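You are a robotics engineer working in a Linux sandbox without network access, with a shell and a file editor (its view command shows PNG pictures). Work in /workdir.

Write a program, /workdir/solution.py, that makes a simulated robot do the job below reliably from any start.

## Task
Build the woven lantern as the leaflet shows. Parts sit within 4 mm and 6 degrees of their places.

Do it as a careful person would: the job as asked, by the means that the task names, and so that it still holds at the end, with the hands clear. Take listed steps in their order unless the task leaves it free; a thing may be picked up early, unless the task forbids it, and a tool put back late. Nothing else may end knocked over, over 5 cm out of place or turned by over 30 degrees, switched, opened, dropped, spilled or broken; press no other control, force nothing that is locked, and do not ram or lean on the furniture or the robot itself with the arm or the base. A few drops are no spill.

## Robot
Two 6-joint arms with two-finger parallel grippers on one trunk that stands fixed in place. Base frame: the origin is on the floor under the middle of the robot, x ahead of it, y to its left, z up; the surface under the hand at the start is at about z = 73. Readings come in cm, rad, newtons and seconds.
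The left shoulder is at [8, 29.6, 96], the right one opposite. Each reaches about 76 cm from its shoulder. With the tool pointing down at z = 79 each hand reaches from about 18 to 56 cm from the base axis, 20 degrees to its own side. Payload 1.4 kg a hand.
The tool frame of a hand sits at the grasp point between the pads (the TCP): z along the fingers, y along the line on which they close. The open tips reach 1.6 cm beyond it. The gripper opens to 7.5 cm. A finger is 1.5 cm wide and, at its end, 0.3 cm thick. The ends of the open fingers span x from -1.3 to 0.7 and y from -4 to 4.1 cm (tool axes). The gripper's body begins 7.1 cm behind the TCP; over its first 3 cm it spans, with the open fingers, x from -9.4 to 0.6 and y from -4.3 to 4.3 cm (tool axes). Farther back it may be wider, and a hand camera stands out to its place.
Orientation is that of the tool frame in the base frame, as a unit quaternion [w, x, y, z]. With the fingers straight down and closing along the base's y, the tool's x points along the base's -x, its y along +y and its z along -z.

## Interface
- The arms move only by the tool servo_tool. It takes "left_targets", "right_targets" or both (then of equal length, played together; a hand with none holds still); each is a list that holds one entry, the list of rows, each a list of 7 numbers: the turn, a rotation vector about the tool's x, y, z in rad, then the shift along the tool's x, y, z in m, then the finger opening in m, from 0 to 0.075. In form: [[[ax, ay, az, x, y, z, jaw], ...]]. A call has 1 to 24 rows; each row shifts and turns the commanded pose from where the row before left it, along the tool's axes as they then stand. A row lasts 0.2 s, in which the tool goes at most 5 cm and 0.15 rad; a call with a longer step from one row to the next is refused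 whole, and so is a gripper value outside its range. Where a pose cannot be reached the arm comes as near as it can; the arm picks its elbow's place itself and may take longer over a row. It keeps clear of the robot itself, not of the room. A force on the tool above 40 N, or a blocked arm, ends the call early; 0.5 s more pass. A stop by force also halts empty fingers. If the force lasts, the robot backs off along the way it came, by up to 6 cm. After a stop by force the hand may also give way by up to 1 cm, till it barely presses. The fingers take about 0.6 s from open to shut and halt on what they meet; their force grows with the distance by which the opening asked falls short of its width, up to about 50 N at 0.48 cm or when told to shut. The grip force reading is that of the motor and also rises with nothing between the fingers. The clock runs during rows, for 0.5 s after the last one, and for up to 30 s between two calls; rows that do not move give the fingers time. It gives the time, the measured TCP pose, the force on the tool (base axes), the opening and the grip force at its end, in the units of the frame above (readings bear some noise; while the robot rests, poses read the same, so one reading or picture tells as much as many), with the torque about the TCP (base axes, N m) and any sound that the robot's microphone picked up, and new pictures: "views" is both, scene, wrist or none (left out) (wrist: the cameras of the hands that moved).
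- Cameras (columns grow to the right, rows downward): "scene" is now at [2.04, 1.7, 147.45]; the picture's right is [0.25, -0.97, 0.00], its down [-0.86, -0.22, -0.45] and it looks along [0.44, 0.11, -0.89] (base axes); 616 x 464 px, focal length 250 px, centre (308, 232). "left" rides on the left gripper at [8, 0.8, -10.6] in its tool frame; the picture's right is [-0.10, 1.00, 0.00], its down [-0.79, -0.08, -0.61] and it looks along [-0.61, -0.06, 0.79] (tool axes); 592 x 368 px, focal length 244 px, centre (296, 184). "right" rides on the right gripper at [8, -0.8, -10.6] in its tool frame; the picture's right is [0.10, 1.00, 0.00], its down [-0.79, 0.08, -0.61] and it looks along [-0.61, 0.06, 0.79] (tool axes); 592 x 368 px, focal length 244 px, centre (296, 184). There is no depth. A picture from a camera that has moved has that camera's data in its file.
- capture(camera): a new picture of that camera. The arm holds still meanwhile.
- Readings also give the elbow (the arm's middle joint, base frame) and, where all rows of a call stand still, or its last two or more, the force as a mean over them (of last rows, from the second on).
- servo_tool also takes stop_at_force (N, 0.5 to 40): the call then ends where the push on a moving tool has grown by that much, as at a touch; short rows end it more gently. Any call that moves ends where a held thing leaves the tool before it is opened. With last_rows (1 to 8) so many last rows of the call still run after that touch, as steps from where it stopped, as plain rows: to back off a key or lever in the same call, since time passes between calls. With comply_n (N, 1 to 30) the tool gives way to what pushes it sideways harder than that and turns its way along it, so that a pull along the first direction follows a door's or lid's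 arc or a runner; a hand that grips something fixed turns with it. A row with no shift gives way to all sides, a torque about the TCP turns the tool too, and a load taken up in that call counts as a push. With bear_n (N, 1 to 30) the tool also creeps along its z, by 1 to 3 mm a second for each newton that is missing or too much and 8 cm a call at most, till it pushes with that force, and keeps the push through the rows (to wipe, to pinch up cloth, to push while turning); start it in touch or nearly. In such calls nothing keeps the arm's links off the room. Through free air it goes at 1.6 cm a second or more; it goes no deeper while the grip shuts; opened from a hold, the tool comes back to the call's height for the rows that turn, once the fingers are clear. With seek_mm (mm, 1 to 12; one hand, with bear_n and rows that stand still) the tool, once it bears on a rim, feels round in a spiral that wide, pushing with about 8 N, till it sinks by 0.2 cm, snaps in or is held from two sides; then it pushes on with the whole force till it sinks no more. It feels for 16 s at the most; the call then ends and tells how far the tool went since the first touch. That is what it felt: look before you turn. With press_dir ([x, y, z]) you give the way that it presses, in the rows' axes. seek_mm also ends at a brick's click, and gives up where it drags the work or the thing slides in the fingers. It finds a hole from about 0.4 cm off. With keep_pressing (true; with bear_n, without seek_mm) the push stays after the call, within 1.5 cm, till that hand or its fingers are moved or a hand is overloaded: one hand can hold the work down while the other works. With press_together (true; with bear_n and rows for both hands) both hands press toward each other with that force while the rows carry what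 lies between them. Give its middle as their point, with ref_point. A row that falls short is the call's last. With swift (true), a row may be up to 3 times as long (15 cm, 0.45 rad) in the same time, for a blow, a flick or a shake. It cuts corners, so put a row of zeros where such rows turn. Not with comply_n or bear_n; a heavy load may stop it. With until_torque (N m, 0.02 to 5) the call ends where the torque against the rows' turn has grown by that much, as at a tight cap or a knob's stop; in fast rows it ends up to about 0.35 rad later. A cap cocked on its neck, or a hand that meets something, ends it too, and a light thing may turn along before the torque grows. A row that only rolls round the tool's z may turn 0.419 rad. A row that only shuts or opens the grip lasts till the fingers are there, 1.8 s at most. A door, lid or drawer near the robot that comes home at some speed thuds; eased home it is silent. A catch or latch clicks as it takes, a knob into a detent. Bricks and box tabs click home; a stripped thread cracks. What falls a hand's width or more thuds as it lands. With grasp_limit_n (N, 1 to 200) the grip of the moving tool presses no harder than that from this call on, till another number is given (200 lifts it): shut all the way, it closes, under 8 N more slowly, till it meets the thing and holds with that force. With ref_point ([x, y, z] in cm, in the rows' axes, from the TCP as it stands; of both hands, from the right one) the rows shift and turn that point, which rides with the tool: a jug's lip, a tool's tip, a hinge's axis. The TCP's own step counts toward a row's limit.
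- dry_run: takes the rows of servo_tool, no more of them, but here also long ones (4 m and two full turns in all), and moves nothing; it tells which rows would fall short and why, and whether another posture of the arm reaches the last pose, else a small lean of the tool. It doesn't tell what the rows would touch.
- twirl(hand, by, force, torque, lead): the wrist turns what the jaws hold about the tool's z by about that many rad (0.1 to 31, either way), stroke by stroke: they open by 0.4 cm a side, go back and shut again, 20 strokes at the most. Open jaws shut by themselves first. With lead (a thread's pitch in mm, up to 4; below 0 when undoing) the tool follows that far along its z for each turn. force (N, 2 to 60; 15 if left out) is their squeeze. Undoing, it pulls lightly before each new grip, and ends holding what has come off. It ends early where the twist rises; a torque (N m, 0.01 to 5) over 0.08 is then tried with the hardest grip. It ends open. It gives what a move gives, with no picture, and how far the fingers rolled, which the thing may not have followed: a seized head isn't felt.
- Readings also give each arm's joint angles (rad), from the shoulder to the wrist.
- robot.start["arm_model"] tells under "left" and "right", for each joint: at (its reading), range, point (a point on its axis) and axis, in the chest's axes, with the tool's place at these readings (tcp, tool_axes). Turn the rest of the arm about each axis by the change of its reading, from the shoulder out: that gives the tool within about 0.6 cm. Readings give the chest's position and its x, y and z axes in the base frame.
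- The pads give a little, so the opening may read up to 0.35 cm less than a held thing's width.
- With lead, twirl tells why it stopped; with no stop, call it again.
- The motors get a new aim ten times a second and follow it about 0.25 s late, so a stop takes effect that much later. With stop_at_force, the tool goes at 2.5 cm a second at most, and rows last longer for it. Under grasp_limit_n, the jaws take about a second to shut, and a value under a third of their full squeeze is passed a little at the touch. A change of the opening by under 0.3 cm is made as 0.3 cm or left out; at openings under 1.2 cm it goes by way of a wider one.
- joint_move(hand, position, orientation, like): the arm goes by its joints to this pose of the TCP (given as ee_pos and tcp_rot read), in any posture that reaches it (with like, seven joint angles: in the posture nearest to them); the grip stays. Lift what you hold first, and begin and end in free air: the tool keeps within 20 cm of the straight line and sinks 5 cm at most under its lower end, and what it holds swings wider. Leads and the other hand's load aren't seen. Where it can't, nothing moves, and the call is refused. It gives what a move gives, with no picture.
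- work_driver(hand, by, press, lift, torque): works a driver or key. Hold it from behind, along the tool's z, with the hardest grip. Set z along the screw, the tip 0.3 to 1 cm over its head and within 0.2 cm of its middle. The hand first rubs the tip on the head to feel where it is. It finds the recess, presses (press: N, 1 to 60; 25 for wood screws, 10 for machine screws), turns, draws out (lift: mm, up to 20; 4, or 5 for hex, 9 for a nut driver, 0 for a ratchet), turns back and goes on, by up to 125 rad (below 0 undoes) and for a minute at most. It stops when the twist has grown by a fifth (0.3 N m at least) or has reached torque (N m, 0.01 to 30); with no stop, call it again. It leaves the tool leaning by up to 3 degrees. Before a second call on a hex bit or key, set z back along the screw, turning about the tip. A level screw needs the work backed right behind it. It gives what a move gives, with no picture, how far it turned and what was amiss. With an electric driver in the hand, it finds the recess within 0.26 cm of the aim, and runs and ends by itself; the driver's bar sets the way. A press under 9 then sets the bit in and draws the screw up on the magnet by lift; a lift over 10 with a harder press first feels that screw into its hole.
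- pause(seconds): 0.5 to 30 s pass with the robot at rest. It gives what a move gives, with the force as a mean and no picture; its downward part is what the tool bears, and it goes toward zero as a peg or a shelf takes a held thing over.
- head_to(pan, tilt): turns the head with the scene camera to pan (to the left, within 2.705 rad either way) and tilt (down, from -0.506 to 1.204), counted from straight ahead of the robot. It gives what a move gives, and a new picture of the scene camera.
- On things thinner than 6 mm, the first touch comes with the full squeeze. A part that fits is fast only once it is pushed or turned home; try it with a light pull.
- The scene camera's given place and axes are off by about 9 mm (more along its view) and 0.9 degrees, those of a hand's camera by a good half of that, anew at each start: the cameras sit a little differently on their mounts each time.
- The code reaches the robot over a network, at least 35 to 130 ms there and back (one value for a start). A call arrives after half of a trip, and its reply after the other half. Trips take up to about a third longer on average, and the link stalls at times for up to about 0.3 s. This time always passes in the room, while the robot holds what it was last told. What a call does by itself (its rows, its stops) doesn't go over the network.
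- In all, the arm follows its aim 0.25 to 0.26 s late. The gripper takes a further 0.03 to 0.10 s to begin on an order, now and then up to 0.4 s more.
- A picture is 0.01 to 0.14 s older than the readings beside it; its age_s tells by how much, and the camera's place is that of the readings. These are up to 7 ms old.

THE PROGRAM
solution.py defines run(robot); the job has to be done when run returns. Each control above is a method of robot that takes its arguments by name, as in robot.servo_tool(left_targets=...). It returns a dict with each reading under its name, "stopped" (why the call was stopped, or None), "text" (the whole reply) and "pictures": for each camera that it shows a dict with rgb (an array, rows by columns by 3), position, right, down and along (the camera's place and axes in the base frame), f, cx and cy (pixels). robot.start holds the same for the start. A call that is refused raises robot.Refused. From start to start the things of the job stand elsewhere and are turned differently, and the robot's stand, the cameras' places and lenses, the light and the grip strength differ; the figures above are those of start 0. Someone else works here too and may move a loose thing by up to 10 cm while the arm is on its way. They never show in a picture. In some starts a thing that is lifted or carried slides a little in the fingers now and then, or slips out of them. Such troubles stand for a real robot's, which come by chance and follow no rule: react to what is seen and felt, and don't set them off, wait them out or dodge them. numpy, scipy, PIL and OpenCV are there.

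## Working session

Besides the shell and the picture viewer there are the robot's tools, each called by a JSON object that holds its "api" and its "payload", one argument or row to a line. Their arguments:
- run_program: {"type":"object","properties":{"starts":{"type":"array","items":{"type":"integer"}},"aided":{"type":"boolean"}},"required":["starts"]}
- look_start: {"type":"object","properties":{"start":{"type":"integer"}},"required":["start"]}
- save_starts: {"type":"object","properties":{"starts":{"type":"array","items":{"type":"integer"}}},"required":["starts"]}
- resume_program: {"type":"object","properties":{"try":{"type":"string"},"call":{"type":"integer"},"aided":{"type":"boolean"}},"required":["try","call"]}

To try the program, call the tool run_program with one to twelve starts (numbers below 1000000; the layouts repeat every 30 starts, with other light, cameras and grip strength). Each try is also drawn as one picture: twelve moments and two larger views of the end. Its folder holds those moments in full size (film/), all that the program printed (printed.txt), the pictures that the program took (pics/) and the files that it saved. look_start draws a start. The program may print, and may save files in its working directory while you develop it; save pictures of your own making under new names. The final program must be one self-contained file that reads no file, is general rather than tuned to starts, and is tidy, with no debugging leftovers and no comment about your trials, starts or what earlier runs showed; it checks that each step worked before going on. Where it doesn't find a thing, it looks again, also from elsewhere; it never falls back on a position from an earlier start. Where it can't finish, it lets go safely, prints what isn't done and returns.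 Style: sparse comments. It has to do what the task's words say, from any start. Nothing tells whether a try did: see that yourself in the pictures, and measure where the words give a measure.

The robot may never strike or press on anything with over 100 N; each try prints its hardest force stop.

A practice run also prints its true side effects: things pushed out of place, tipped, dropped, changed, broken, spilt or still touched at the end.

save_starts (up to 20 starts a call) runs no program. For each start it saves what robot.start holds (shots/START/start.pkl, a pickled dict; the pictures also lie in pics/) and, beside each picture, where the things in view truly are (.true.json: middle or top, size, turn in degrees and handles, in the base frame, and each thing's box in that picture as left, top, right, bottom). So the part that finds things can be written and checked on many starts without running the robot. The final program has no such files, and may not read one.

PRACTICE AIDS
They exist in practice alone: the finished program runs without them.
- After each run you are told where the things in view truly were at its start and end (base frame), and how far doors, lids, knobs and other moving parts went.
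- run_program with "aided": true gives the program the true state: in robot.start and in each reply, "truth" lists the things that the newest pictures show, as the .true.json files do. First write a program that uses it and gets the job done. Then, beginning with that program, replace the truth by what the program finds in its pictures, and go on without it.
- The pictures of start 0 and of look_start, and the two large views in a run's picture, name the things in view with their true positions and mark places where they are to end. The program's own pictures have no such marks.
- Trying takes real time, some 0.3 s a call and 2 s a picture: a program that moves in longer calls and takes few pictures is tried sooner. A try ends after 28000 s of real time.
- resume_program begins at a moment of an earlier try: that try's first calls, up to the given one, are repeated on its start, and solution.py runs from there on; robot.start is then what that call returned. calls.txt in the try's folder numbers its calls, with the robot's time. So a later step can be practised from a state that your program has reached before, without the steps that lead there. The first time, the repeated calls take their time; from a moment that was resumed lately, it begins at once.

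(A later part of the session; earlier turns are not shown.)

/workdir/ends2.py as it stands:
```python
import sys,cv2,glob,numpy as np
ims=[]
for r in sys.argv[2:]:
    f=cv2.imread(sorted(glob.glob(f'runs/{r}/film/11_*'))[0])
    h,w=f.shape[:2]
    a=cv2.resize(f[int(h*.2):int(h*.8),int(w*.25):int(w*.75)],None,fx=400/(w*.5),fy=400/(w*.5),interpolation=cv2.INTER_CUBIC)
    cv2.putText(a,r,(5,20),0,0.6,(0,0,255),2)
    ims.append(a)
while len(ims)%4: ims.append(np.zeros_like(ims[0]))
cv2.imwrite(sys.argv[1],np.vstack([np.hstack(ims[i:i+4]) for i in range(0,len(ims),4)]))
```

{"api": "run_program", "payload": {
  "starts": [382,384,375,376,377,378,379,381,383,385,387,388],
  "aided": false
}}

```text
start 382: the program ran to its end; ended at 831 s after 455 calls; force stops 0; side effects: none; picture: runs/063_start382/film.png
truly, at the start (base frame, cm): drilled lantern foot middle [43.9, 28.4, 74.5], turned -177.0 degrees; battery candle middle [19.6, 18.0, 76.3], turned -175.0 degrees; cane rib middle [40.5, 8.3, 82.5], turned 90.0 degrees; cane rib middle [40.5, 4.1, 82.5], turned 90.0 degrees; cane rib middle [40.5, -0.1, 82.5], turned 90.0 degrees; cane rib middle [40.5, -4.3, 82.5], turned 90.0 degrees; cane rib middle [45.5, 8.3, 82.5], turned 90.0 degrees; cane rib middle [45.5, 4.1, 82.5], turned 90.0 degrees; cane rib middle [45.5, -0.1, 82.5], turned 90.0 degrees; cane rib middle [45.5, -4.3, 82.5], turned 90.0 degrees; black lantern band middle [28.6, 63.7, 74.5], turned 95.0 degrees; wide openwork band middle [46.6, 50.5, 74.5], turned 80.0 degrees; striped lantern band middle [30.3, -22.4, 74.5], turned -2.0 degrees; narrow openwork band middle [51.4, 67.6, 74.5], turned -55.0 degrees; red lantern band middle [27.4, 43.7, 74.5], turned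 5.0 degrees; black lantern crown middle [23.5, -5.5, 74.3], turned -125.0 degrees
truly, at the end (base frame, cm): drilled lantern foot middle [43.9, 28.4, 74.5], turned -177.0 degrees; battery candle middle [43.9, 28.3, 78.5], turned 114.0 degrees; cane rib middle [47.2, 25.3, 82.5], turned 126.0 degrees; cane rib middle [44.0, 23.8, 82.5], turned 104.0 degrees; cane rib middle [40.5, 31.4, 82.5], turned 126.0 degrees; black lantern band middle [44.0, 28.3, 76.6], turned 50.0 degrees; wide openwork band middle [44.0, 28.3, 79.6], turned 50.0 degrees; striped lantern band middle [44.0, 28.4, 82.4], turned 70.0 degrees; narrow openwork band middle [44.0, 28.3, 85.3], turned -96.0 degrees; red lantern band middle [43.9, 28.4, 88.2], turned -50.0 degrees; black lantern crown middle [43.9, 28.3, 91.0], turned -42.0 degrees; cream inner hoop middle [26.8, -49.5, 73.7], turned -90.0 degrees; red-rayed woven tray middle [39.0, -70.0, 76.1], turned -90.0 degrees; split rim peg middle [27.0, -84.6, 76.4], turned 0.0 degrees
The lantern is built.

start 384: the program ran to its end; ended at 932 s after 481 calls; force stops 0; side effects: none; picture: runs/063_start384/film.png
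truly, at the start (base frame, cm): drilled lantern foot middle [49.1, 19.9, 74.5], turned 72.0 degrees; battery candle middle [33.0, 15.2, 76.3], turned 125.0 degrees; cane rib middle [45.5, 3.3, 82.5], turned 90.0 degrees; cane rib middle [45.5, -0.9, 82.5], turned 90.0 degrees; cane rib middle [45.5, -5.1, 82.5], turned 90.0 degrees; cane rib middle [45.5, -9.3, 82.5], turned 90.0 degrees; cane rib middle [50.5, 3.3, 82.5], turned 90.0 degrees; cane rib middle [50.5, -0.9, 82.5], turned 90.0 degrees; cane rib middle [50.5, -5.1, 82.5], turned 90.0 degrees; cane rib middle [50.5, -9.3, 82.5], turned 90.0 degrees; wide openwork band middle [52.6, 43.2, 74.5], turned -109.0 degrees; striped lantern band middle [50.6, -21.9, 74.5], turned 21.0 degrees; narrow openwork band middle [52.3, 62.1, 74.5], turned -49.0 degrees; red lantern band middle [28.0, 34.4, 74.5], turned 17.0 degrees; black lantern crown middle [32.6, -22.0, 74.3], turned -87.0 degrees
truly, at the end (base frame, cm): drilled lantern foot middle [49.1, 19.9, 74.5], turned 72.0 degrees; battery candle middle [49.2, 19.9, 78.5], turned 140.0 degrees; cane rib middle [53.4, 18.3, 82.5], turned 61.0 degrees; cane rib middle [53.2, 21.9, 82.5], turned 123.0 degrees; cane rib middle [47.1, 24.0, 82.5], turned -92.0 degrees; cane rib middle [51.3, 15.9, 82.5], turned 106.0 degrees; cane rib middle [44.8, 21.4, 82.5], turned -96.0 degrees; black lantern band middle [49.0, 19.9, 76.6], turned 7.0 degrees; wide openwork band middle [49.4, 19.8, 79.5], turned -140.0 degrees; striped lantern band middle [49.3, 20.0, 82.4], turned 56.0 degrees; narrow openwork band middle [49.3, 20.0, 85.3], turned -95.0 degrees; red lantern band middle [49.2, 19.9, 88.2], turned -65.0 degrees; black lantern crown middle [49.1, 19.7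, 91.0], turned -33.0 degrees; cream inner hoop middle [31.8, -54.5, 73.7], turned -90.0 degrees
The lantern is built.

start 375: the program ran to its end; ended at 1253 s after 648 calls; force stops 0; side effects: none; picture: runs/063_start375/film.png
truly, at the start (base frame, cm): drilled lantern foot middle [41.4, 21.3, 74.5], turned 53.0 degrees; battery candle middle [20.3, 15.8, 76.3], turned 164.0 degrees; cane rib middle [40.5, 3.3, 82.5], turned 90.0 degrees; cane rib middle [40.5, -0.9, 82.5], turned 90.0 degrees; cane rib middle [40.5, -5.1, 82.5], turned 90.0 degrees; cane rib middle [40.5, -9.3, 82.5], turned 90.0 degrees; cane rib middle [45.5, 3.3, 82.5], turned 90.0 degrees; cane rib middle [45.5, -0.9, 82.5], turned 90.0 degrees; cane rib middle [45.5, -5.1, 82.5], turned 90.0 degrees; cane rib middle [45.5, -9.3, 82.5], turned 90.0 degrees; black lantern band middle [26.7, 61.5, 74.5], turned -6.0 degrees; wide openwork band middle [48.2, 41.7, 74.5], turned -94.0 degrees; striped lantern band middle [35.5, -21.4, 74.5], turned -1.0 degrees; narrow openwork band middle [53.8, 61.5, 74.5], turned -22.0 degrees; red lantern band middle [29.0, 43.4, 74.5], turned 82.0 degrees; black lantern crown middle [23.7, -5.9, 74.3], turned -91.0 degrees
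truly, at the end (base frame, cm): drilled lantern foot middle [41.4, 21.3, 74.5], turned 53.0 degrees; battery candle middle [41.5, 21.2, 78.5], turned 125.0 degrees; cane rib middle [45.1, 18.4, 82.5], turned 146.0 degrees; cane rib middle [42.2, 16.8, 82.5], turned 110.0 degrees; cane rib middle [40.8, 25.8, 82.5], turned 155.0 degrees; cane rib middle [37.8, 24.0, 82.5], turned 132.0 degrees; black lantern band middle [41.5, 21.4, 76.6], turned -74.0 degrees; wide openwork band middle [41.7, 21.1, 79.5], turned -140.0 degrees; striped lantern band middle [41.7, 21.2, 82.4], turned 37.0 degrees; narrow openwork band middle [41.7, 21.1, 85.3], turned -68.0 degrees; red lantern band middle [41.4, 21.2, 88.2], turned 29.0 degrees; black lantern crown middle [41.5, 21.1, 91.0], turned -15.0 degrees; cream inner hoop middle [26.8, -54.5, 73.7], turned -90.0 degrees; red-rayed woven tray middle [39.0, -75.0, 76.1], turned -90.0 degrees
Trying again: the wide openwork band is not under the hand.
The lantern is built.

start 376: the program ran to its end; ended at 1294 s after 609 calls; force stops 0; side effects: none; picture: runs/063_start376/film.png
truly, at the start (base frame, cm): drilled lantern foot middle [27.3, 14.3, 74.5], turned 11.0 degrees; battery candle middle [47.5, 3.2, 76.3], turned 95.0 degrees; cane rib middle [40.5, -6.7, 82.5], turned 90.0 degrees; cane rib middle [40.5, -10.9, 82.5], turned 90.0 degrees; cane rib middle [40.5, -15.1, 82.5], turned 90.0 degrees; cane rib middle [40.5, -19.3, 82.5], turned 90.0 degrees; cane rib middle [45.5, -6.7, 82.5], turned 90.0 degrees; cane rib middle [45.5, -10.9, 82.5], turned 90.0 degrees; cane rib middle [45.5, -15.1, 82.5], turned 90.0 degrees; cane rib middle [45.5, -19.3, 82.5], turned 90.0 degrees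; black lantern band middle [30.7, 46.7, 74.5], turned 98.0 degrees; wide openwork band middle [47.9, 20.4, 74.5], turned -82.0 degrees; striped lantern band middle [25.8, -22.4, 74.5], turned 110.0 degrees; narrow openwork band middle [52.6, 46.1, 74.5], turned 171.0 degrees; red lantern band middle [30.3, 30.8, 74.5], turned -95.0 degrees; black lantern crown middle [25.1, -1.6, 74.3], turned -2.0 degrees
truly, at the end (base frame, cm): drilled lantern foot middle [27.3, 14.3, 74.5], turned 11.0 degrees; battery candle middle [27.3, 14.3, 78.5], turned 69.0 degrees; cane rib middle [31.1, 11.7, 82.5], turned 68.0 degrees; cane rib middle [28.2, 9.8, 82.5], turned 112.0 degrees; cane rib middle [29.8, 18.1, 82.5], turned -92.0 degrees; cane rib middle [24.7, 10.5, 82.5], turned -142.0 degrees; cane rib middle [31.8, 15.2, 82.5], turned 112.0 degrees; cane rib middle [23.6, 16.9, 82.5], turned -116.0 degrees; cane rib middle [26.5, 18.7, 82.5], turned -114.0 degrees; cane rib middle [22.8, 13.6, 82.5], turned -135.0 degrees; black lantern band middle [27.2, 14.3, 76.6], turned 28.0 degrees; wide openwork band middle [27.4, 14.1, 79.6], turned -107.0 degrees; striped lantern band middle [27.4, 14.2, 82.5], turned 144.0 degrees; narrow openwork band middle [27.4, 14.1, 85.4], turned 114.0 degrees; red lantern band middle [27.4, 14.2, 88.3], turned -82.0 degrees; black lantern crown middle [19.4, 1.5, 74.3], turned -3.0 degrees
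Trying again: the crown is not under the hand.
Trying again: the crown is out of reach.
Trying again: the crown is out of reach.
Trying again: the crown is out of reach.
Trying again: the crown is out of reach.
Not finished: the crown is out of reach. Ribs missing: 0; parts missing: crown.

start 377: the program ran to its end; ended at 1202 s after 660 calls; force stops 0; side effects: none; picture: runs/063_start377/film.png
truly, at the start (base frame, cm): drilled lantern foot middle [42.9, 15.1, 74.5], turned -93.0 degrees; battery candle middle [24.1, 17.0, 76.3], turned 152.0 degrees; cane rib middle [40.5, -1.7, 82.5], turned 90.0 degrees; cane rib middle [40.5, -5.9, 82.5], turned 90.0 degrees; cane rib middle [40.5, -10.1, 82.5], turned 90.0 degrees; cane rib middle [40.5, -14.3, 82.5], turned 90.0 degrees; cane rib middle [45.5, -1.7, 82.5], turned 90.0 degrees; cane rib middle [45.5, -5.9, 82.5], turned 90.0 degrees; cane rib middle [45.5, -10.1, 82.5], turned 90.0 degrees; cane rib middle [45.5, -14.3, 82.5], turned 90.0 degrees; black lantern band middle [26.6, 53.8, 74.5], turned -90.0 degrees; wide openwork band middle [43.1, 42.3, 74.5], turned -173.0 degrees; striped lantern band middle [55.6, -22.8, 74.5], turned -101.0 degrees; narrow openwork band middle [60.3, 51.0, 74.5], turned 63.0 degrees; red lantern band middle [25.0, 37.2, 74.5], turned -59.0 degrees; black lantern crown middle [23.8, 6.2, 74.3], turned 64.0 degrees
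truly, at the end (base frame, cm): drilled lantern foot middle [42.9, 15.0, 74.5], turned -94.0 degrees; battery candle middle [42.9, 15.0, 78.5], turned -169.0 degrees; cane rib middle [47.5, 15.2, 82.5], turned 97.0 degrees; cane rib middle [45.8, 11.4, 82.5], turned 128.0 degrees; cane rib middle [42.5, 10.5, 82.5], turned 115.0 degrees; cane rib middle [43.1, 19.6, 82.5], turned 98.0 degrees; cane rib middle [39.9, 18.4, 82.5], turned -60.0 degrees; black lantern band middle [42.9, 15.0, 76.6], turned -163.0 degrees; wide openwork band middle [43.1, 14.9, 79.5], turned 144.0 degrees; striped lantern band middle [43.0, 15.0, 82.4], turned 42.0 degrees; narrow openwork band middle [43.1, 14.9, 85.3], turned 20.0 degrees; red lantern band middle [43.1, 15.0, 88.2], turned -139.0 degrees; black lantern crown middle [42.9, 15.0, 91.0], turned 139.0 degrees; cream inner hoop middle [26.8, -59.5, 73.7], turned -90.0 degrees; black outer hoop middle [46.2, -51.5, 73.7], turned -90.0 degrees
Trying again: the striped band is not under the hand.
Not finished: all parts are on, but 1 ribs stand askew.

start 378: the program ran to its end; ended at 1306 s after 652 calls; force stops 0; side effects: none; picture: runs/063_start378/film.png
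truly, at the start (base frame, cm): drilled lantern foot middle [51.5, 15.6, 74.5], turned 2.0 degrees; battery candle middle [29.5, -4.9, 76.3], turned -62.0 degrees; cane rib middle [45.5, -1.7, 82.5], turned 90.0 degrees; cane rib middle [45.5, -5.9, 82.5], turned 90.0 degrees; cane rib middle [45.5, -10.1, 82.5], turned 90.0 degrees; cane rib middle [45.5, -14.3, 82.5], turned 90.0 degrees; cane rib middle [50.5, -1.7, 82.5], turned 90.0 degrees; cane rib middle [50.5, -5.9, 82.5], turned 90.0 degrees; cane rib middle [50.5, -10.1, 82.5], turned 90.0 degrees; cane rib middle [50.5, -14.3, 82.5], turned 90.0 degrees; black lantern band middle [33.5, 58.1, 74.5], turned 99.0 degrees; wide openwork band middle [51.9, 38.6, 74.5], turned -103.0 degrees; striped lantern band middle [40.3, -29.5, 74.5], turned -30.0 degrees; narrow openwork band middle [53.7, 55.3, 74.5], turned -106.0 degrees; red lantern band middle [30.6, 35.0, 74.5], turned -89.0 degrees; black lantern crown middle [34.1, 16.6, 74.3], turned -86.0 degrees
truly, at the end (base frame, cm): drilled lantern foot middle [51.5, 15.6, 74.5], turned 2.0 degrees; battery candle middle [51.6, 15.6, 78.5], turned -24.0 degrees; cane rib middle [54.9, 12.5, 82.5], turned 126.0 degrees; cane rib middle [51.6, 11.0, 82.5], turned -76.0 degrees; cane rib middle [48.2, 18.7, 82.5], turned -45.0 degrees; cane rib middle [51.5, 20.2, 82.5], turned -117.0 degrees; black lantern band middle [51.7, 15.6, 76.6], turned 28.0 degrees; wide openwork band middle [51.6, 15.6, 79.5], turned -129.0 degrees; striped lantern band middle [51.8, 15.7, 82.4], turned 46.0 degrees; narrow openwork band middle [51.6, 15.5, 85.3], turned -148.0 degrees; red lantern band middle [51.7, 15.5, 88.2], turned -126.0 degrees; black lantern crown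 middle [51.6, 15.6, 91.0], turned -80.0 degrees; cream inner hoop middle [31.8, -59.5, 73.7], turned -90.0 degrees
The lantern is built.

start 379: the program ran to its end; ended at 968 s after 494 calls; force stops 0; side effects: none; picture: runs/063_start379/film.png
truly, at the start (base frame, cm): drilled lantern foot middle [35.5, 19.0, 74.5], turned -119.0 degrees; battery candle middle [28.3, -16.9, 76.3], turned 166.0 degrees; cane rib middle [45.5, 3.3, 82.5], turned 90.0 degrees; cane rib middle [45.5, -0.9, 82.5], turned 90.0 degrees; cane rib middle [45.5, -5.1, 82.5], turned 90.0 degrees; cane rib middle [45.5, -9.3, 82.5], turned 90.0 degrees; cane rib middle [50.5, 3.3, 82.5], turned 90.0 degrees; cane rib middle [50.5, -0.9, 82.5], turned 90.0 degrees; cane rib middle [50.5, -5.1, 82.5], turned 90.0 degrees; cane rib middle [50.5, -9.3, 82.5], turned 90.0 degrees; black lantern band middle [32.2, 61.6, 74.5], turned -92.0 degrees; wide openwork band middle [48.4, 38.9, 74.5], turned -94.0 degrees; striped lantern band middle [46.1, -24.5, 74.5], turned 68.0 degrees; narrow openwork band middle [55.5, 63.6, 74.5], turned 170.0 degrees; red lantern band middle [32.2, 41.0, 74.5], turned -81.0 degrees; black lantern crown middle [28.8, -1.3, 74.3], turned -145.0 degrees
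truly, at the end (base frame, cm): drilled lantern foot middle [35.5, 19.0, 74.5], turned -119.0 degrees; battery candle middle [35.6, 19.0, 78.5], turned -154.0 degrees; cane rib middle [39.5, 16.7, 82.5], turned 65.0 degrees; cane rib middle [39.9, 20.3, 82.5], turned 117.0 degrees; cane rib middle [34.3, 23.4, 82.5], turned -108.0 degrees; cane rib middle [36.7, 14.6, 82.5], turned 95.0 degrees; black lantern band middle [35.4, 18.9, 76.6], turned -163.0 degrees; wide openwork band middle [35.6, 18.9, 79.5], turned -126.0 degrees; striped lantern band middle [35.4, 18.9, 82.4], turned 105.0 degrees; narrow openwork band middle [35.6, 18.9, 85.3], turned 108.0 degrees; red lantern band middle [35.7, 18.9, 88.2], turned -158.0 degrees; black lantern crown middle [35.5, 18.8, 91.0], turned -112.0 degrees; cream inner hoop middle [31.8, -54.5, 73.7], turned -90.0 degrees
The lantern is built.

start 381: the program ran to its end; ended at 1067 s after 548 calls; force stops 0; side effects: none; picture: runs/063_start381/film.png
truly, at the start (base frame, cm): drilled lantern foot middle [44.3, 15.0, 74.5], turned 18.0 degrees; battery candle middle [27.6, 10.9, 76.3], turned -116.0 degrees; cane rib middle [40.5, -1.7, 82.5], turned 90.0 degrees; cane rib middle [40.5, -5.9, 82.5], turned 90.0 degrees; cane rib middle [40.5, -10.1, 82.5], turned 90.0 degrees; cane rib middle [40.5, -14.3, 82.5], turned 90.0 degrees; cane rib middle [45.5, -1.7, 82.5], turned 90.0 degrees; cane rib middle [45.5, -5.9, 82.5], turned 90.0 degrees; cane rib middle [45.5, -10.1, 82.5], turned 90.0 degrees; cane rib middle [45.5, -14.3, 82.5], turned 90.0 degrees; black lantern band middle [23.3, 53.5, 74.5], turned -89.0 degrees; wide openwork band middle [45.9, 35.2, 74.5], turned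 -102.0 degrees; striped lantern band middle [37.3, -30.0, 74.5], turned -41.0 degrees; narrow openwork band middle [47.0, 53.2, 74.5], turned -153.0 degrees; red lantern band middle [22.7, 24.1, 74.5], turned -168.0 degrees; black lantern crown middle [23.8, -2.7, 74.3], turned 137.0 degrees
truly, at the end (base frame, cm): drilled lantern foot middle [44.3, 15.0, 74.5], turned 18.0 degrees; battery candle middle [44.4, 15.1, 78.5], turned -70.0 degrees; cane rib middle [48.3, 12.9, 82.5], turned 74.0 degrees; cane rib middle [48.7, 16.3, 82.5], turned 119.0 degrees; cane rib middle [42.8, 19.3, 82.5], turned -106.0 degrees; cane rib middle [45.6, 10.7, 82.5], turned 97.0 degrees; black lantern band middle [44.2, 15.1, 76.6], turned 168.0 degrees; wide openwork band middle [44.4, 15.0, 79.5], turned -132.0 degrees; striped lantern band middle [44.4, 15.2, 82.4], turned 2.0 degrees; narrow openwork band middle [44.5, 15.2, 85.3], turned 160.0 degrees; red lantern band middle [44.2, 14.9, 88.2], turned -108.0 degrees; black lantern crown middle [44.3, 15.0, 91.0], turned -158.0 degrees; cream inner hoop middle [26.8, -59.5, 73.7], turned -90.0 degrees
Trying again: the narrow openwork band is not under the hand.
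The lantern is built.

start 383: the program ran to its end; ended at 1378 s after 676 calls; force stops 0; side effects: none; picture: runs/063_start383/film.png
truly, at the start (base frame, cm): drilled lantern foot middle [51.6, 8.2, 74.5], turned 4.0 degrees; battery candle middle [38.4, 2.6, 76.3], turned -150.0 degrees; cane rib middle [45.5, -11.7, 82.5], turned 90.0 degrees; cane rib middle [45.5, -15.9, 82.5], turned 90.0 degrees; cane rib middle [45.5, -20.1, 82.5], turned 90.0 degrees; cane rib middle [45.5, -24.3, 82.5], turned 90.0 degrees; cane rib middle [50.5, -11.7, 82.5], turned 90.0 degrees; cane rib middle [50.5, -15.9, 82.5], turned 90.0 degrees; cane rib middle [50.5, -20.1, 82.5], turned 90.0 degrees; cane rib middle [50.5, -24.3, 82.5], turned 90.0 degrees; black lantern band middle [32.3, 44.6, 74.5], turned 178.0 degrees; wide openwork band middle [55.3, 26.9, 74.5], turned -86.0 degrees; striped lantern band middle [40.5, -39.8, 74.5], turned -70.0 degrees; narrow openwork band middle [55.6, 44.4, 74.5], turned 178.0 degrees; red lantern band middle [31.2, 14.3, 74.5], turned -60.0 degrees; black lantern crown middle [32.7, -8.2, 74.3], turned -58.0 degrees
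truly, at the end (base frame, cm): drilled lantern foot middle [51.6, 8.2, 74.5], turned 4.0 degrees; battery candle middle [51.7, 8.2, 78.5], turned -135.0 degrees; cane rib middle [54.5, 11.7, 82.5], turned -74.0 degrees; cane rib middle [51.9, 3.7, 82.5], turned -97.0 degrees; cane rib middle [54.9, 5.1, 82.5], turned -75.0 degrees; cane rib middle [48.0, 11.1, 82.5], turned -60.0 degrees; cane rib middle [51.3, 12.8, 82.5], turned -120.0 degrees; black lantern band middle [51.6, 8.2, 76.6], turned 125.0 degrees; wide openwork band middle [51.8, 8.2, 79.5], turned -109.0 degrees; striped lantern band middle [51.8, 8.3, 82.4], turned 46.0 degrees; narrow openwork band middle [51.8, 7.9, 85.3], turned 136.0 degrees; red lantern band middle [51.9, 8.2, 88.2], turned -56.0 degrees; black lantern crown middle [51.6, 8.0, 91.0], turned -31.0 degrees; cream inner hoop middle [31.8, -69.5, 73.7], turned -90.0 degrees
The lantern is built.

start 385: the program ran to its end; ended at 949 s after 481 calls; force stops 0; side effects: none; picture: runs/063_start385/film.png
truly, at the start (base frame, cm): drilled lantern foot middle [33.2, 15.5, 74.5], turned 17.0 degrees; battery candle middle [49.2, 13.3, 76.3], turned 97.0 degrees; cane rib middle [45.5, -1.7, 82.5], turned 90.0 degrees; cane rib middle [45.5, -5.9, 82.5], turned 90.0 degrees; cane rib middle [45.5, -10.1, 82.5], turned 90.0 degrees; cane rib middle [45.5, -14.3, 82.5], turned 90.0 degrees; cane rib middle [50.5, -1.7, 82.5], turned 90.0 degrees; cane rib middle [50.5, -5.9, 82.5], turned 90.0 degrees; cane rib middle [50.5, -10.1, 82.5], turned 90.0 degrees; cane rib middle [50.5, -14.3, 82.5], turned 90.0 degrees; black lantern band middle [30.5, 52.7, 74.5], turned -87.0 degrees; wide openwork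 band middle [45.1, 34.8, 74.5], turned 85.0 degrees; striped lantern band middle [41.6, -27.2, 74.5], turned -169.0 degrees; narrow openwork band middle [51.8, 53.3, 74.5], turned -135.0 degrees; red lantern band middle [30.7, 32.9, 74.5], turned 96.0 degrees; black lantern crown middle [33.2, -9.8, 74.3], turned -72.0 degrees
truly, at the end (base frame, cm): drilled lantern foot middle [33.2, 15.4, 74.5], turned 17.0 degrees; battery candle middle [33.3, 15.4, 78.5], turned 90.0 degrees; cane rib middle [31.0, 11.4, 82.5], turned -163.0 degrees; cane rib middle [34.6, 11.1, 82.5], turned 95.0 degrees; cane rib middle [31.9, 19.8, 82.5], turned -130.0 degrees; black lantern band middle [33.3, 15.4, 76.6], turned -175.0 degrees; wide openwork band middle [33.3, 15.3, 79.5], turned 51.0 degrees; striped lantern band middle [33.3, 15.4, 82.4], turned -141.0 degrees; narrow openwork band middle [33.3, 15.3, 85.3], turned 164.0 degrees; red lantern band middle [33.2, 15.4, 88.2], turned 64.0 degrees; black lantern crown middle [33.1, 15.3, 91.0], turned -44.0 degrees; cream inner hoop middle [31.8, -59.5, 73.7], turned -90.0 degrees
The lantern is built.

start 387: the program ran to its end; ended at 1104 s after 568 calls; force stops 0; side effects: none; picture: runs/063_start387/film.png
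truly, at the start (base frame, cm): drilled lantern foot middle [46.1, 20.3, 74.5], turned 1.0 degrees; battery candle middle [26.8, 12.2, 76.3], turned 107.0 degrees; cane rib middle [45.5, 3.3, 82.5], turned 90.0 degrees; cane rib middle [45.5, -0.9, 82.5], turned 90.0 degrees; cane rib middle [45.5, -5.1, 82.5], turned 90.0 degrees; cane rib middle [45.5, -9.3, 82.5], turned 90.0 degrees; cane rib middle [50.5, 3.3, 82.5], turned 90.0 degrees; cane rib middle [50.5, -0.9, 82.5], turned 90.0 degrees; cane rib middle [50.5, -5.1, 82.5], turned 90.0 degrees; cane rib middle [50.5, -9.3, 82.5], turned 90.0 degrees; black lantern band middle [30.6, 60.8, 74.5], turned 174.0 degrees; wide openwork band middle [48.5, 40.1, 74.5], turned -91.0 degrees; striped lantern band middle [35.1, -22.6, 74.5], turned -175.0 degrees; narrow openwork band middle [51.9, 59.6, 74.5], turned 31.0 degrees; red lantern band middle [32.1, 36.4, 74.5], turned 14.0 degrees; black lantern crown middle [29.6, -4.1, 74.3], turned 42.0 degrees
truly, at the end (base frame, cm): drilled lantern foot middle [46.1, 20.4, 74.5], turned 1.0 degrees; battery candle middle [46.1, 20.4, 78.5], turned 146.0 degrees; cane rib middle [49.3, 17.2, 82.5], turned 125.0 degrees; cane rib middle [46.1, 24.9, 82.5], turned 35.0 degrees; cane rib middle [46.1, 15.8, 82.5], turned -30.0 degrees; cane rib middle [42.8, 23.6, 82.5], turned -2.0 degrees; black lantern band middle [46.1, 20.3, 76.6], turned 108.0 degrees; wide openwork band middle [46.2, 20.2, 79.5], turned -119.0 degrees; striped lantern band middle [46.1, 20.2, 82.4], turned -128.0 degrees; narrow openwork band middle [46.2, 20.3, 85.3], turned -27.0 degrees; red lantern band middle [46.0, 20.3, 88.2], turned -14.0 degrees; black lantern crown middle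 [46.1, 20.2, 91.0], turned 88.0 degrees; cream inner hoop middle [31.8, -54.5, 73.7], turned -90.0 degrees
Trying again: the narrow openwork band is not under the hand.
The lantern is built.

start 388: the program ran to its end; ended at 1020 s after 523 calls; force stops 0; side effects: none; picture: runs/063_start388/film.png
truly, at the start (base frame, cm): drilled lantern foot middle [31.8, 21.2, 74.5], turned -6.0 degrees; battery candle middle [55.6, 23.5, 76.3], turned 125.0 degrees; cane rib middle [45.5, 3.3, 82.5], turned 90.0 degrees; cane rib middle [45.5, -0.9, 82.5], turned 90.0 degrees; cane rib middle [45.5, -5.1, 82.5], turned 90.0 degrees; cane rib middle [45.5, -9.3, 82.5], turned 90.0 degrees; cane rib middle [50.5, 3.3, 82.5], turned 90.0 degrees; cane rib middle [50.5, -0.9, 82.5], turned 90.0 degrees; cane rib middle [50.5, -5.1, 82.5], turned 90.0 degrees; cane rib middle [50.5, -9.3, 82.5], turned 90.0 degrees; black lantern band middle [30.4, 56.8, 74.5], turned -91.0 degrees; wide openwork band middle [46.7, 38.8, 74.5], turned -95.0 degrees; striped lantern band middle [29.2, -13.3, 74.5], turned -69.0 degrees; narrow openwork band middle [60.6, 57.9, 74.5], turned -105.0 degrees; red lantern band middle [31.2, 38.8, 74.5], turned -72.0 degrees; black lantern crown middle [30.3, 3.3, 74.3], turned -27.0 degrees
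truly, at the end (base frame, cm): drilled lantern foot middle [31.9, 21.2, 74.5], turned -6.0 degrees; battery candle middle [31.9, 21.3, 78.5], turned 114.0 degrees; cane rib middle [34.6, 17.6, 82.5], turned 118.0 degrees; cane rib middle [31.3, 16.7, 82.5], turned 95.0 degrees; cane rib middle [32.3, 25.7, 82.5], turned 5.0 degrees; cane rib middle [35.4, 24.0, 82.5], turned 118.0 degrees; cane rib middle [28.9, 24.7, 82.5], turned 0.0 degrees; black lantern band middle [31.9, 21.2, 76.6], turned -159.0 degrees; wide openwork band middle [31.9, 21.3, 79.5], turned -133.0 degrees; striped lantern band middle [32.0, 21.2, 82.4], turned -29.0 degrees; narrow openwork band middle [32.0, 21.1, 85.3], turned -154.0 degrees; red lantern band middle [31.9, 21.2, 88.2], turned -102.0 degrees; black lantern crown middle [31.7, 21.2, 91.0], turned -1.0 degrees; cream inner hoop middle [31.8, -54.5, 73.7], turned -90.0 degrees
Trying again: the wide openwork band is not under the hand.
The lantern is built.
```

```bash
cd /workdir; cat fake.py | head -60; cat src/b_arm.py; grep -n "def choose" -A32 src/e_hand.py; grep -n "def true_ribs" -A75 src/g_ribs.py; tail -60 runs/063_start377/calls.txt | cut -c1-150
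```

```text
# kinematic dry run of the whole job on true layouts
import sys
from dev import *
import dev
A=load('lays.pkl'); G=dev.__dict__
LEAF=load('leaf.pkl')
class Rb:
    Refused=KeyError
def trial(s,verbose=False,edit=None):
    rb=Rb(); rb.start=load(f'shots/{s}/start.pkl'); a=A[s]; ev=[]; worst=[9]
    def note(self,*x):
        if verbose: print(*x)
        if x[0]=='TROUBLE': ev.append('!%s'%x[2][:60])
        if x[0]=='set down': ev.append('ferry-%s-%s(%d,%d)'%(x[1][0],x[2][:4],*x[3][:2]))
        if x[0]=='push' and x[4]<0.6: ev.append('P%s%.1f'%(x[1][:2],x[4]))
        if x[0]=='straighten': ev.append('S%.1f'%x[4])
        if x[0]=='offer': ev.append('H')
        if x[0]=='slide': ev.append('%.1f'%x[2])
        if x[0]=='over' and x[2]<0.5: ev.append('tight%.1f'%x[2])
        if x[0]=='pick' and (abs(x[6]-20)>15): ev.append('%s:t%d'%(x[2][:4],x[6]))
    Job.note=Hand.note=note
    def play(self,aims,jaw=None,**k):
        if jaw is not None: self.jaw=jaw; self.gap={0:.6*(not k.get("margin",0) and not len(aims)),3.2:2.5}.get(jaw,jaw)
        if len(aims): self.read=self.aim=np.array(aims[-1])
    Hand.play=play; Hand.own_view=lambda s,h=None:None; Hand.view=lambda s,h=None:None
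    G['find_part']=lambda v,sh,T,r:(T,1); G['find_held_part']=lambda v,sh,T:(T,1); G['find_standing_rib']=lambda v,T,r=0:(T,2)
    G["find_held_rib"]=lambda v,h:(h,1,0); G['find_hole']=lambda v,h:(h,1); G['find_offered_rib']=lambda v,T:(T,2); G['fit_outline']=lambda v,T,*x:(T,0,1)
    rng=np.random.default_rng(s); cnt={}
    def anchor(views,foot,sc):
        if 'v' not in cnt:
            cnt['v']=1; d=[v-foot[:3,3] for v in views]; ev.append('V(%s)'%','.join('%d/%d/%d'%(np.degrees(heading(-x)),np.degrees(np.arccos(unit(x)[2])),np.linalg.norm(x)) for x in d))
        return foot,1
    G['anchor']=anchor; Hand.view=lambda s,h=None:(s.T@s.mount)[:3,3]
    def stacked(views,shape,seat,others):
        k=round(seat[2,3]); cnt[k]=cnt.get(k,0)+1
        return (0.35*level(rng.uniform(0,7)) if cnt[k]<4 else np.zeros(3)),1
    G['find_stacked_part']=stacked; G['ribs_show']=lambda *a:False
    def tops(view,foot,exp):
        cnt['t']=cnt.get('t',0)+1; sl=rng.uniform(.3,.6,8)*rng.choice([-1,1],8)*(cnt['t']==9); o=around(8)@foot[:3,:3].T
        P=np.r_[foot[:2,3],RIB_TOP]+2.65*o+sl[:,None]*np.cross(Z,o); return {h:P[h] for h in sorted(exp)}
    G['find_rib_tops']=tops
    def cal(self,hand,marks,doubt):
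        n=0
        for T,_,views in marks:
            for v in views: n+=not self.look_at(hand,T[:3,3],*v)
        if n: ev.append('nolook%d'%n)
        hand.calibrated=True; return [m[0] for m in marks]
    Job.calibrate_hand=cal
    def bear(self):
        for h in self.hands: h.park()
        self.foot=pose([*a['foot']['centre'][:2],75],turn(np.radians(a['foot']['yaw'])*Z)); self.rack=pose([*a['ribs'].mean(0),RACK_TOP]); self.leaflet=LEAF[s]
        self.at={n:pose([*(a[n]['centre'][:2] if n in a else (26,68)),73]) for n in list(SHAPES)[1:]}
        if edit: edit(self)
        self.furnish()
        self.calibrate_hand(self.left,[(self.foot,0,((0, 0, 17), (0.7, 0.35, 14), (0, 0.6, 16), (-0.7, 0.35, 14))),(self.rack,0,((0, 0.3, 20), (0.5, 0.6, 19)))],0)
    Job.get_bearings=bear
    Job.see_load=lambda s,h:None; Job.candle_stands=lambda s:True
    def rec(self): raise KeyboardInterrupt
    Job.recover=rec
    t=time.time(); J=Job(rb)
JOINTS = [0, 1, 3, 4, 5, 6]
LEVER = np.array([45, 45, 35, 25, 25, 12.0])
FINGER_Z = np.array([-5.8, -4.5, -3, -2, -1.2, -0.5, 0.5, 1.2, 1.6])
FINGER_THICK = np.array([2.3, 1.97, 1.35, 0.92, 0.62, 0.51, 0.33, 0.2, 0.2])
FINGER_BACK = np.array([-9.4, -6.9, -4.9, -3.8, -3.1, -2.6, -1.6, -0.9, -0.7])
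FINGER_FRONT = 0.66


def hand_balls(gap):
    """Balls (x, y, z, radius) in the tool frame that fill the gripper."""
    balls = []
    for z in (1.35, 0.8, 0.2, -0.5, -1.3, -2.2, -3.2, -4.2, -5.2):
        thick = np.interp(z, FINGER_Z, FINGER_THICK)
        r = max(thick / 2, 0.17)
        for x in line(FINGER_FRONT - r, np.interp(z, FINGER_Z, FINGER_BACK) + r, max(0.7, 2 * r)):
            balls += [(x, s * (gap / 2 + r), z, r) for s in (-1, 1)]
    wide = max(4.3, gap / 2 + 2.3) - 1
    balls += [(x, y, z, 1) for x in line(-8.4, -0.4, 2.1) for y in line(-wide, wide, 2.3) for z in (-6.8, -8.6)]
    balls += [(-4.4, 0, z, 3.1) for z in (-12, -15, -18)]
    balls += [(x, 0, z, 1.2) for x, z in ((0, -13), (2.5, -13), (5, -12.6))]
    return np.array(balls + [(7.9, y, -12.3, 1.9) for y in (-0.6, 0.6)])


def swept_balls(gap):
    """Balls round the space between the fingers, which they sweep as they open."""
    edge = (0, 1.1), (-1.2, 0.2), (-2.3, -0.9), (-3.6, -2.2), (-5.2, -3.6), (0.2, -0.5), (0.2, -2.1), (0.2, -3.7)
    return np.array([(x, y, z, 0.4) for x, z in edge for y in line(-gap / 2, gap / 2, 2)[1:-1]]).reshape(-1, 4)


class Arm:
    """Kinematics of one arm. Its angles q are true ones: the readings plus the calibrated errors."""

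    def __init__(self, start, side):
        model, chest = start["arm_model"][side], np.array(start["chest position"])
        self.at, self.range = np.array(model["at"])[JOINTS], np.array(model["range"])[JOINTS]
        self.range[2, 0] = 0.29  # just short of the stretched elbow
        self.point, self.axis = np.array(model["point"])[JOINTS] + chest, unit(np.array(model["axis"])[JOINTS])
        self.tool0 = pose(model["tcp"] + chest, turn(turn_of(np.array(model["tool_axes"]).T)))
        self.cross = np.cross(np.eye(3), self.axis[:, None])
        self.zero, self.sag, self.shift = np.zeros(6), np.zeros(6), np.zeros(3)

    def links(self, q):
        a = (np.asarray(q) - self.at)[..., None, None]
        L = np.zeros(a.shape[:-2] + (4, 4))
        R = np.eye(3) + np.sin(a) * self.cross + (1 - np.cos(a)) * (self.cross @ self.cross)
        L[..., :3, :3], L[..., :3, 3], L[..., 3, 3] = R, self.point - np.einsum("...ij,...j", R, self.point), 1
        L[..., 0, :3, 3] += self.shift
        for i in range(1, 6):
            L[..., i, :, :] = L[..., i - 1, :, :] @ L[..., i, :, :]
        return L

    def fk(self, q):
        return self.links(q)[..., 5, :, :] @ self.tool0

    def skeleton(self, q):
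        L = self.links(q)
        R = L[..., :3, :3]
        points = np.einsum("...ij,...j", R, self.point) + L[..., :3, 3]
        return L[..., 5, :, :] @ self.tool0, points, np.einsum("...ij,...j", R, self.axis)

    def weight(self, q):
        """Gravity's torque on each joint in N m."""
        T, P, A = self.skeleton(q)
        masses = (P[2], 1.2, 2), (P[3], 1.0, 3), (P[4], 0.5, 4), (apply(T, [-4.4, 0, -11]), 0.9, 6)
        return sum(0.098 * m * np.sum(np.cross(Z, c - P) * A, 1) * (np.arange(6) < n) for c, m, n in masses)

    def true_angles(self, read):
        return read + self.zero + self.sag * self.weight(read)

    def read_angles(self, q):
        return q - self.zero - self.sag * self.weight(q - self.zero)

    def bearing(self, p):
        return heading(np.asarray(p)[:2] - self.point[0, :2])

    def distance(self, T):
        return np.linalg.norm(T[:3, 3] - self.point[0])

    def ik(self, goal, q=None, spare=0.06):
        """Angles that give the pose and keep `spare` from the joints' ends, or None."""
        if q is None:
            q = np.array([self.axis[0, 2] * self.bearing(goal[:3, 3]), 0.4, 1.5, 0.9, np.pi / 2, 0])
        low, high = (self.range + self.zero[:, None] + [spare, -spare]).T
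        low[2] += 2 * spare
        for _ in range(40):
            T, P, A = self.skeleton(q)
            e = offset(T, goal) * [20, 20, 20, 1, 1, 1]
            if np.abs(e).max() < 0.005:
                return q
            J = np.r_[20 * A.T, np.cross(A, T[:3, 3] - P).T]
            dq = np.linalg.solve(J.T @ J + 0.3 * np.eye(6), J.T @ e)
            q, before = np.clip(q + dq * min(1, 0.5 / np.abs(dq).max()), low, high), q
            if np.abs(q - before).max() < 1e-5:
                break
        return None

    def balls(self, q, tool_balls):
        """Centres and radii of balls that fill the forearm, the wrist and what rides on the tool."""
        T, P, A = self.skeleton(q)
        elbow, wrist, bend = P[..., 2, :], P[..., 3, :], P[..., 4, :]
        out = A[..., 4, :]
        limb = [(elbow + u * (wrist - elbow), 4.8 - 1.3 * u) for u in np.linspace(0, 1, 6)]
        limb += [(bend, 3.6), (bend + 3 * out, 3.6), ((bend + wrist) / 2, 3.6), (bend - 4 * out, 3.2)]
        centres = np.stack([c for c, _ in limb], -2)
        return np.concatenate([centres, apply(T, tool_balls[:, :3])], -2), np.r_[[r for _, r in limb], tool_balls[:, 3]]


163:    def choose(self, options, enough, ignore=(), jaw=None, load=None):
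164-        """From (cost, poses, result) options, the result with the best clearance less cost, and that clearance.
165-
166-        The costs are shaken up for each retry, so that what has failed is tried in another way.
167-        """
168-        best, random = (-np.inf, None, -np.inf), np.random.default_rng(self.retries)
169-        options = [(cost + 0.25 * random.random() * (self.retries > 1), *rest) for cost, *rest in options]
170-        for cost, poses, result in sorted(options, key=lambda option: option[0]):
171-            if enough - cost <= best[0]:
172-                break
173-            room = self.judge(poses, ignore, jaw, load)
174-            if room is not None and min(room, enough) - cost > best[0]:
175-                best = min(room, enough) - cost, result, room
176-        return best[1:]
177-
178-    def go(self, goal, **options):
179-        q = self.arm.ik(goal)
180-        if q is None:
181-            raise Trouble("a pose is out of reach")
182-        self.travel(q, **options)
183-
184-    def seize(self, jaw, most=5):
185-        """Moves the fingers till they meet something before the given opening; if that fails, they go back."""
186-        before = self.jaw
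187-        try:
188-            self.play([], jaw, rest=3)
189-            if not 0.3 < abs(self.gap - jaw) < most:
190-                raise Trouble("the fingers have missed")
191-        except Trouble:
192-            self.let_go(before)
193-            raise
194-
195-    def let_go(self, jaw):
289:    def true_ribs(self):
290-        """Sets those ribs right that have slid sideways in their holes."""
291-        more, pushed = np.full((8, 3), 0.1), {}
292-        for allowed in (0.25, 0.3, 0.35, 0.4, 0.42, 0.45, 0.5, 0.5, np.inf):
293-            tops = self.count_ribs()
294-            if len(tops) < 8:
295-                raise Trouble("not all ribs stand in the foot")
296-            for hole, side in pushed.items():
297-                more[hole, side] = min(more[hole, side] + np.clip(0.7 * side * self.holes[hole], -0.3, 0.3), 0.6)
298-            sides = {hole: int(np.sign(slid)) for hole, slid in self.holes.items() if abs(slid) > allowed}
299-            pushed = {hole: side for hole, side in sides.items() if self.straighten(hole, side, tops, more[hole, side])}
300-            if not pushed:
301-                return
302-
303-    def straighten(self, hole, side, tops, more):
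304-        """Pushes a rib's top to its place with one finger, which slips in beside it from within the circle."""
305-        hand, beside, options = self.left, (hole + side) % 8, []
306-        back, gap = side * np.cross(self.foot[:3, :3] @ around(8)[hole], Z), tops[beside] - tops[hole]
307-        place, across = tops[hole] + abs(self.holes[hole]) * back, unit(unit(gap) - back)
308-        out = side * np.cross(across, Z)
309-        between = tops[hole] + (gap @ across / 2 - 0.12) * across - 0.3 * out
310-        end = place + more * back + RIB_R * across - 0.3 * out
311-        way = between - 1.75 * out + 2.7 * Z, between - 1.75 * out, between, end
312-        for facing, tilt, lean, y in itertools.product((out, -out), (0.35, 0.15, 0.55, 0), (0, 0.2, -0.2), (3.75, -4.03)):
313-            R = turn(lean * out) @ attitude(heading(facing), tilt)
314-            pad = np.array([-0.2, y * np.sign(R[:, 1] @ across), 0.65])
315-            poses = [pose(point - R @ pad, R) for point in way]
316-            cost = 0.5 * abs(tilt - 0.35) + abs(lean) + 0.05 * (y < 0) - 0.1 * facing @ level(hand.arm.bearing(end))
317-            options.append((cost, poses, (poses, pad)))
318-        choice, room = hand.choose(options, 0.5, [("rib", other) for other in self.holes], 7.5, NO_BALLS)
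319-        self.note("straighten", hole, side, round(more, 2), round(room, 2))
320-        if room < 0.1:
321-            return False
322-        (above, inside, slipped_in, pushed), pad = choice
323-        hand.go(above, margin=1.5, jaw=7.5)
324-        hand.glide(inside, step=1)
325-        hand.settle(inside, 0.1, pad)
326-        hand.glide(slipped_in, step=0.4)
327-        hand.shove(pushed, pad, back)
328-        hand.glide(shifted(pushed, 0.45 * across), step=0.5)
329-        hand.rise(2.7 * Z)
330-        tops[hole], self.holes[hole] = place, 0
331-        self.furnish()
332-        return True
333-
334-
601 1085.7 s servo_tool
602 1087.5 s servo_tool
603 1088.2 s servo_tool
604 1089.0 s servo_tool
605 1089.8 s servo_tool
606 1090.5 s servo_tool
607 1091.5 s servo_tool
608 1097.4 s servo_tool
609 1099.5 s servo_tool
610 1105.1 s servo_tool
611 1106.5 s servo_tool
612 1107.8 s servo_tool
613 1108.6 s servo_tool
614 1109.4 s servo_tool
615 1110.1 s servo_tool
616 1110.9 s servo_tool
617 1112.7 s servo_tool
618 1113.4 s servo_tool
619 1114.2 s servo_tool
620 1115.0 s servo_tool
621 1115.7 s servo_tool
622 1116.5 s servo_tool
623 1117.5 s servo_tool
624 1123.4 s servo_tool
625 1125.5 s servo_tool
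626 1131.1 s servo_tool
627 1132.7 s servo_tool
628 1134.0 s servo_tool
629 1134.9 s servo_tool
630 1135.7 s servo_tool
631 1136.5 s servo_tool
632 1137.3 s servo_tool
633 1139.0 s servo_tool
634 1139.8 s servo_tool
635 1140.5 s servo_tool
636 1141.3 s servo_tool
637 1142.1 s servo_tool
638 1143.2 s servo_tool
639 1149.2 s servo_tool
640 1151.3 s servo_tool
641 1155.6 s servo_tool
642 1159.0 s servo_tool
643 1160.5 s servo_tool
644 1161.2 s servo_tool
645 1167.2 s servo_tool
646 1168.8 s servo_tool
647 1174.3 s servo_tool
648 1175.9 s servo_tool
649 1176.7 s servo_tool
650 1177.5 s servo_tool
651 1178.2 s servo_tool
652 1179.6 s servo_tool
653 1180.8 s servo_tool
654 1184.8 s servo_tool
655 1188.8 s servo_tool
656 1191.2 s servo_tool
657 1196.7 s servo_tool
658 1199.0 s servo_tool
659 1200.4 s servo_tool
660 1201.6 s servo_tool
```

```bash
cd /workdir; cat re330.py; cat src/d_room.py | head -90; ls runs/063_start377/pics | tail -45 | grep png | tr '\n' ' '; python3 ends2.py ends063.png $(cd runs; ls -d 063_*)
```

```text
from rp import *
import json
D='/workdir/runs/058_start330/pics/'
def pic(n):
    j=json.load(open(D+n+'.json')); j['rgb']=cv2.imread(D+n+'.png')[...,::-1].copy(); return j
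start=load('shots/330/start.pkl')
for c in ('left','right','scene'): start['pictures'][c]['rgb']=pic('000_'+c)['rgb']
r=Stub(); r.start=start; J=Job(r); J.note=lambda *a: print('   ',*a)
h=J.left
def put(n):
    p=pic(n); q=h.as_read.ik(View(p).T@inv(h.nominal_mount),spare=-0.05)
    h.read=q; h.reply={'pictures':{'left':p}}; h.gap=7.5
view=View(pic('005_scene'))
found, rack, leaflet = search_table(view, SHAPES), search_rack(view), search_leaflet(view)
J.foot, J.rack, J.leaflet = shifted(found.pop("foot"), (FOOT_TOP - TABLE) * Z), rack, leaflet
seq=iter(['%03d_left'%n for n in (6,8,9,11,12,14)])
def look_at(hand,*a): put(next(seq)); return True
J.look_at=look_at
J.foot,J.rack=J.calibrate_hand(h,[(J.foot, find_foot, ((0, 0, 17), (0.7, 0.35, 14), (0, 0.6, 16), (-0.7, 0.35, 14))),(J.rack, find_rack, ((0, 0.3, 20), (0.5, 0.6, 19)))], [0.02, 1, 1])
J.at={}; J.slots=set(); J.holes={i:0 for i in range(8)}; J.ready=lambda h:None
ims=[]
for k,pair in ((1,(300,302)),(2,(320,322)),(3,(340,342)),(3,(351,352)),(4,(369,372)),(4,(379,380)),(5,(396,397)),(5,(405,406)),(6,(492,494))):
    J.placed=['candle']+STACK[:k]; J.furnish(); seq=iter(['%03d_left'%n for n in pair]); print(k,pair)
    try: J.stack_offsets(STACK[:k])
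    except Exception as e: print(repr(e))
    if k>3: ims+=[pic('%03d_left'%n)['rgb'] for n in pair]
sheet(ims,4)
def rod(a, b, radius):
    def distance(P):
        u = np.clip(np.sum((P - a) * (b - a), -1) / np.sum((b - a) ** 2, -1), 0, 1)
        return np.linalg.norm(P - a - u[..., None] * (b - a), axis=-1) - radius
    return distance


def beyond(d):
    return np.linalg.norm(np.maximum(d, 0), axis=-1) + np.minimum(d.max(-1), 0)


def box(T, half):
    return lambda P: beyond(np.abs(apply(inv(T), P)) - half)


def drum(centre, radius, top):
    return lambda P: beyond(np.stack([np.linalg.norm(P[..., :2] - centre[:2], axis=-1) - radius, P[..., 2] - top], -1))


def leaflet_solid(T):
    board, stand = box(T @ pose([10, 0, 13]), [10.5, 21.5, 14]), T[:3, :3] @ np.cross(LEAFLET_UP, Y)
    return lambda P: np.maximum(board(P), (P - T[:3, 3]) @ stand - 0.5)


def cloud(centres, radii):
    def distance(P):
        squares = np.sum(P ** 2, -1)[..., None] - 2 * P @ centres.T + np.sum(centres ** 2, 1)
        return np.min(np.sqrt(np.maximum(squares, 0)) - radii, -1)
    return distance


def moved(balls, T):
    balls = np.asarray(balls)
    return np.c_[apply(T, balls[:, :3]), balls[:, 3]]


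def rib_balls(rib):
    return moved([(0, 0, z, RIB_R) for z in line(0, RIB_LEN, 0.75)], rib)


def rib_solid(rib):
    return rod(rib[:3, 3], apply(rib, (RIB_LEN - RIB_R) * Z), RIB_R + 0.05)


def shortest_way(start, goal, clearance, margin, low, high):
    """Corners of a path in joint space that keeps the margin, but for its ends, where there may be less."""
    ends = np.array([start, goal])
    at_ends = clearance(ends)

    def free(q):
        from_ends = np.linalg.norm((q[:, None] - ends) * LEVER, axis=-1)
        return clearance(q) >= np.minimum(margin, np.min(at_ends - 0.15 + 0.12 * from_ends, 1))

    def passable(a, b):
        steps = line(a * LEVER, b * LEVER, 1.0) / LEVER
        return free(steps[::5]).all() and free(steps).all()

    if passable(start, goal):
        return [start, goal]
    random, nodes, known = np.random.default_rng(0), ends, {(0, 1): False}
    for width in (6, 10, 14, 20, 26):
        along = np.clip(random.uniform(-0.25, 1.25, (90, 1)), 0, 1)
        scatter = random.normal(size=(90, 6)) * width / np.maximum(LEVER, 30)
        new = np.clip(start + along * (goal - start) + scatter, low, high)
        nodes = np.vstack([nodes, new[clearance(new) > margin]])
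        cost = np.linalg.norm((nodes[:, None] - nodes) * LEVER, axis=-1) + 4
        for (i, j), good in known.items():
            cost[i, j] = cost[j, i] = cost[i, j] * good
        for _ in range(250):
            before = dijkstra(cost, indices=1, return_predecessors=True)[1]
            if before[0] < 0:
                break
            way = [0]
            while way[-1] != 1:
                way.append(before[way[-1]])
            for i, j in map(sorted, zip(way, way[1:])):
                if (i, j) not in known:
                    known[i, j] = passable(nodes[i], nodes[j])
                if not known[i, j]:
                    cost[i, j] = cost[j, i] = 0
                    break
            else:
                return list(nodes[way])
    raise Trouble("there is no free way for the arm")


464_left.png 465_left.png 466_left.png 467_left.png 471_left.png 472_left.png 482_left.png 483_left.png 484_left.png 580_left.png 608_left.png 622_left.png 637_left.png 650_left.png 666_left.png 682_left.png 698_left.png 699_left.png 700_left.png 704_left.png 705_left.png 712_left.png 713_left.png 
```

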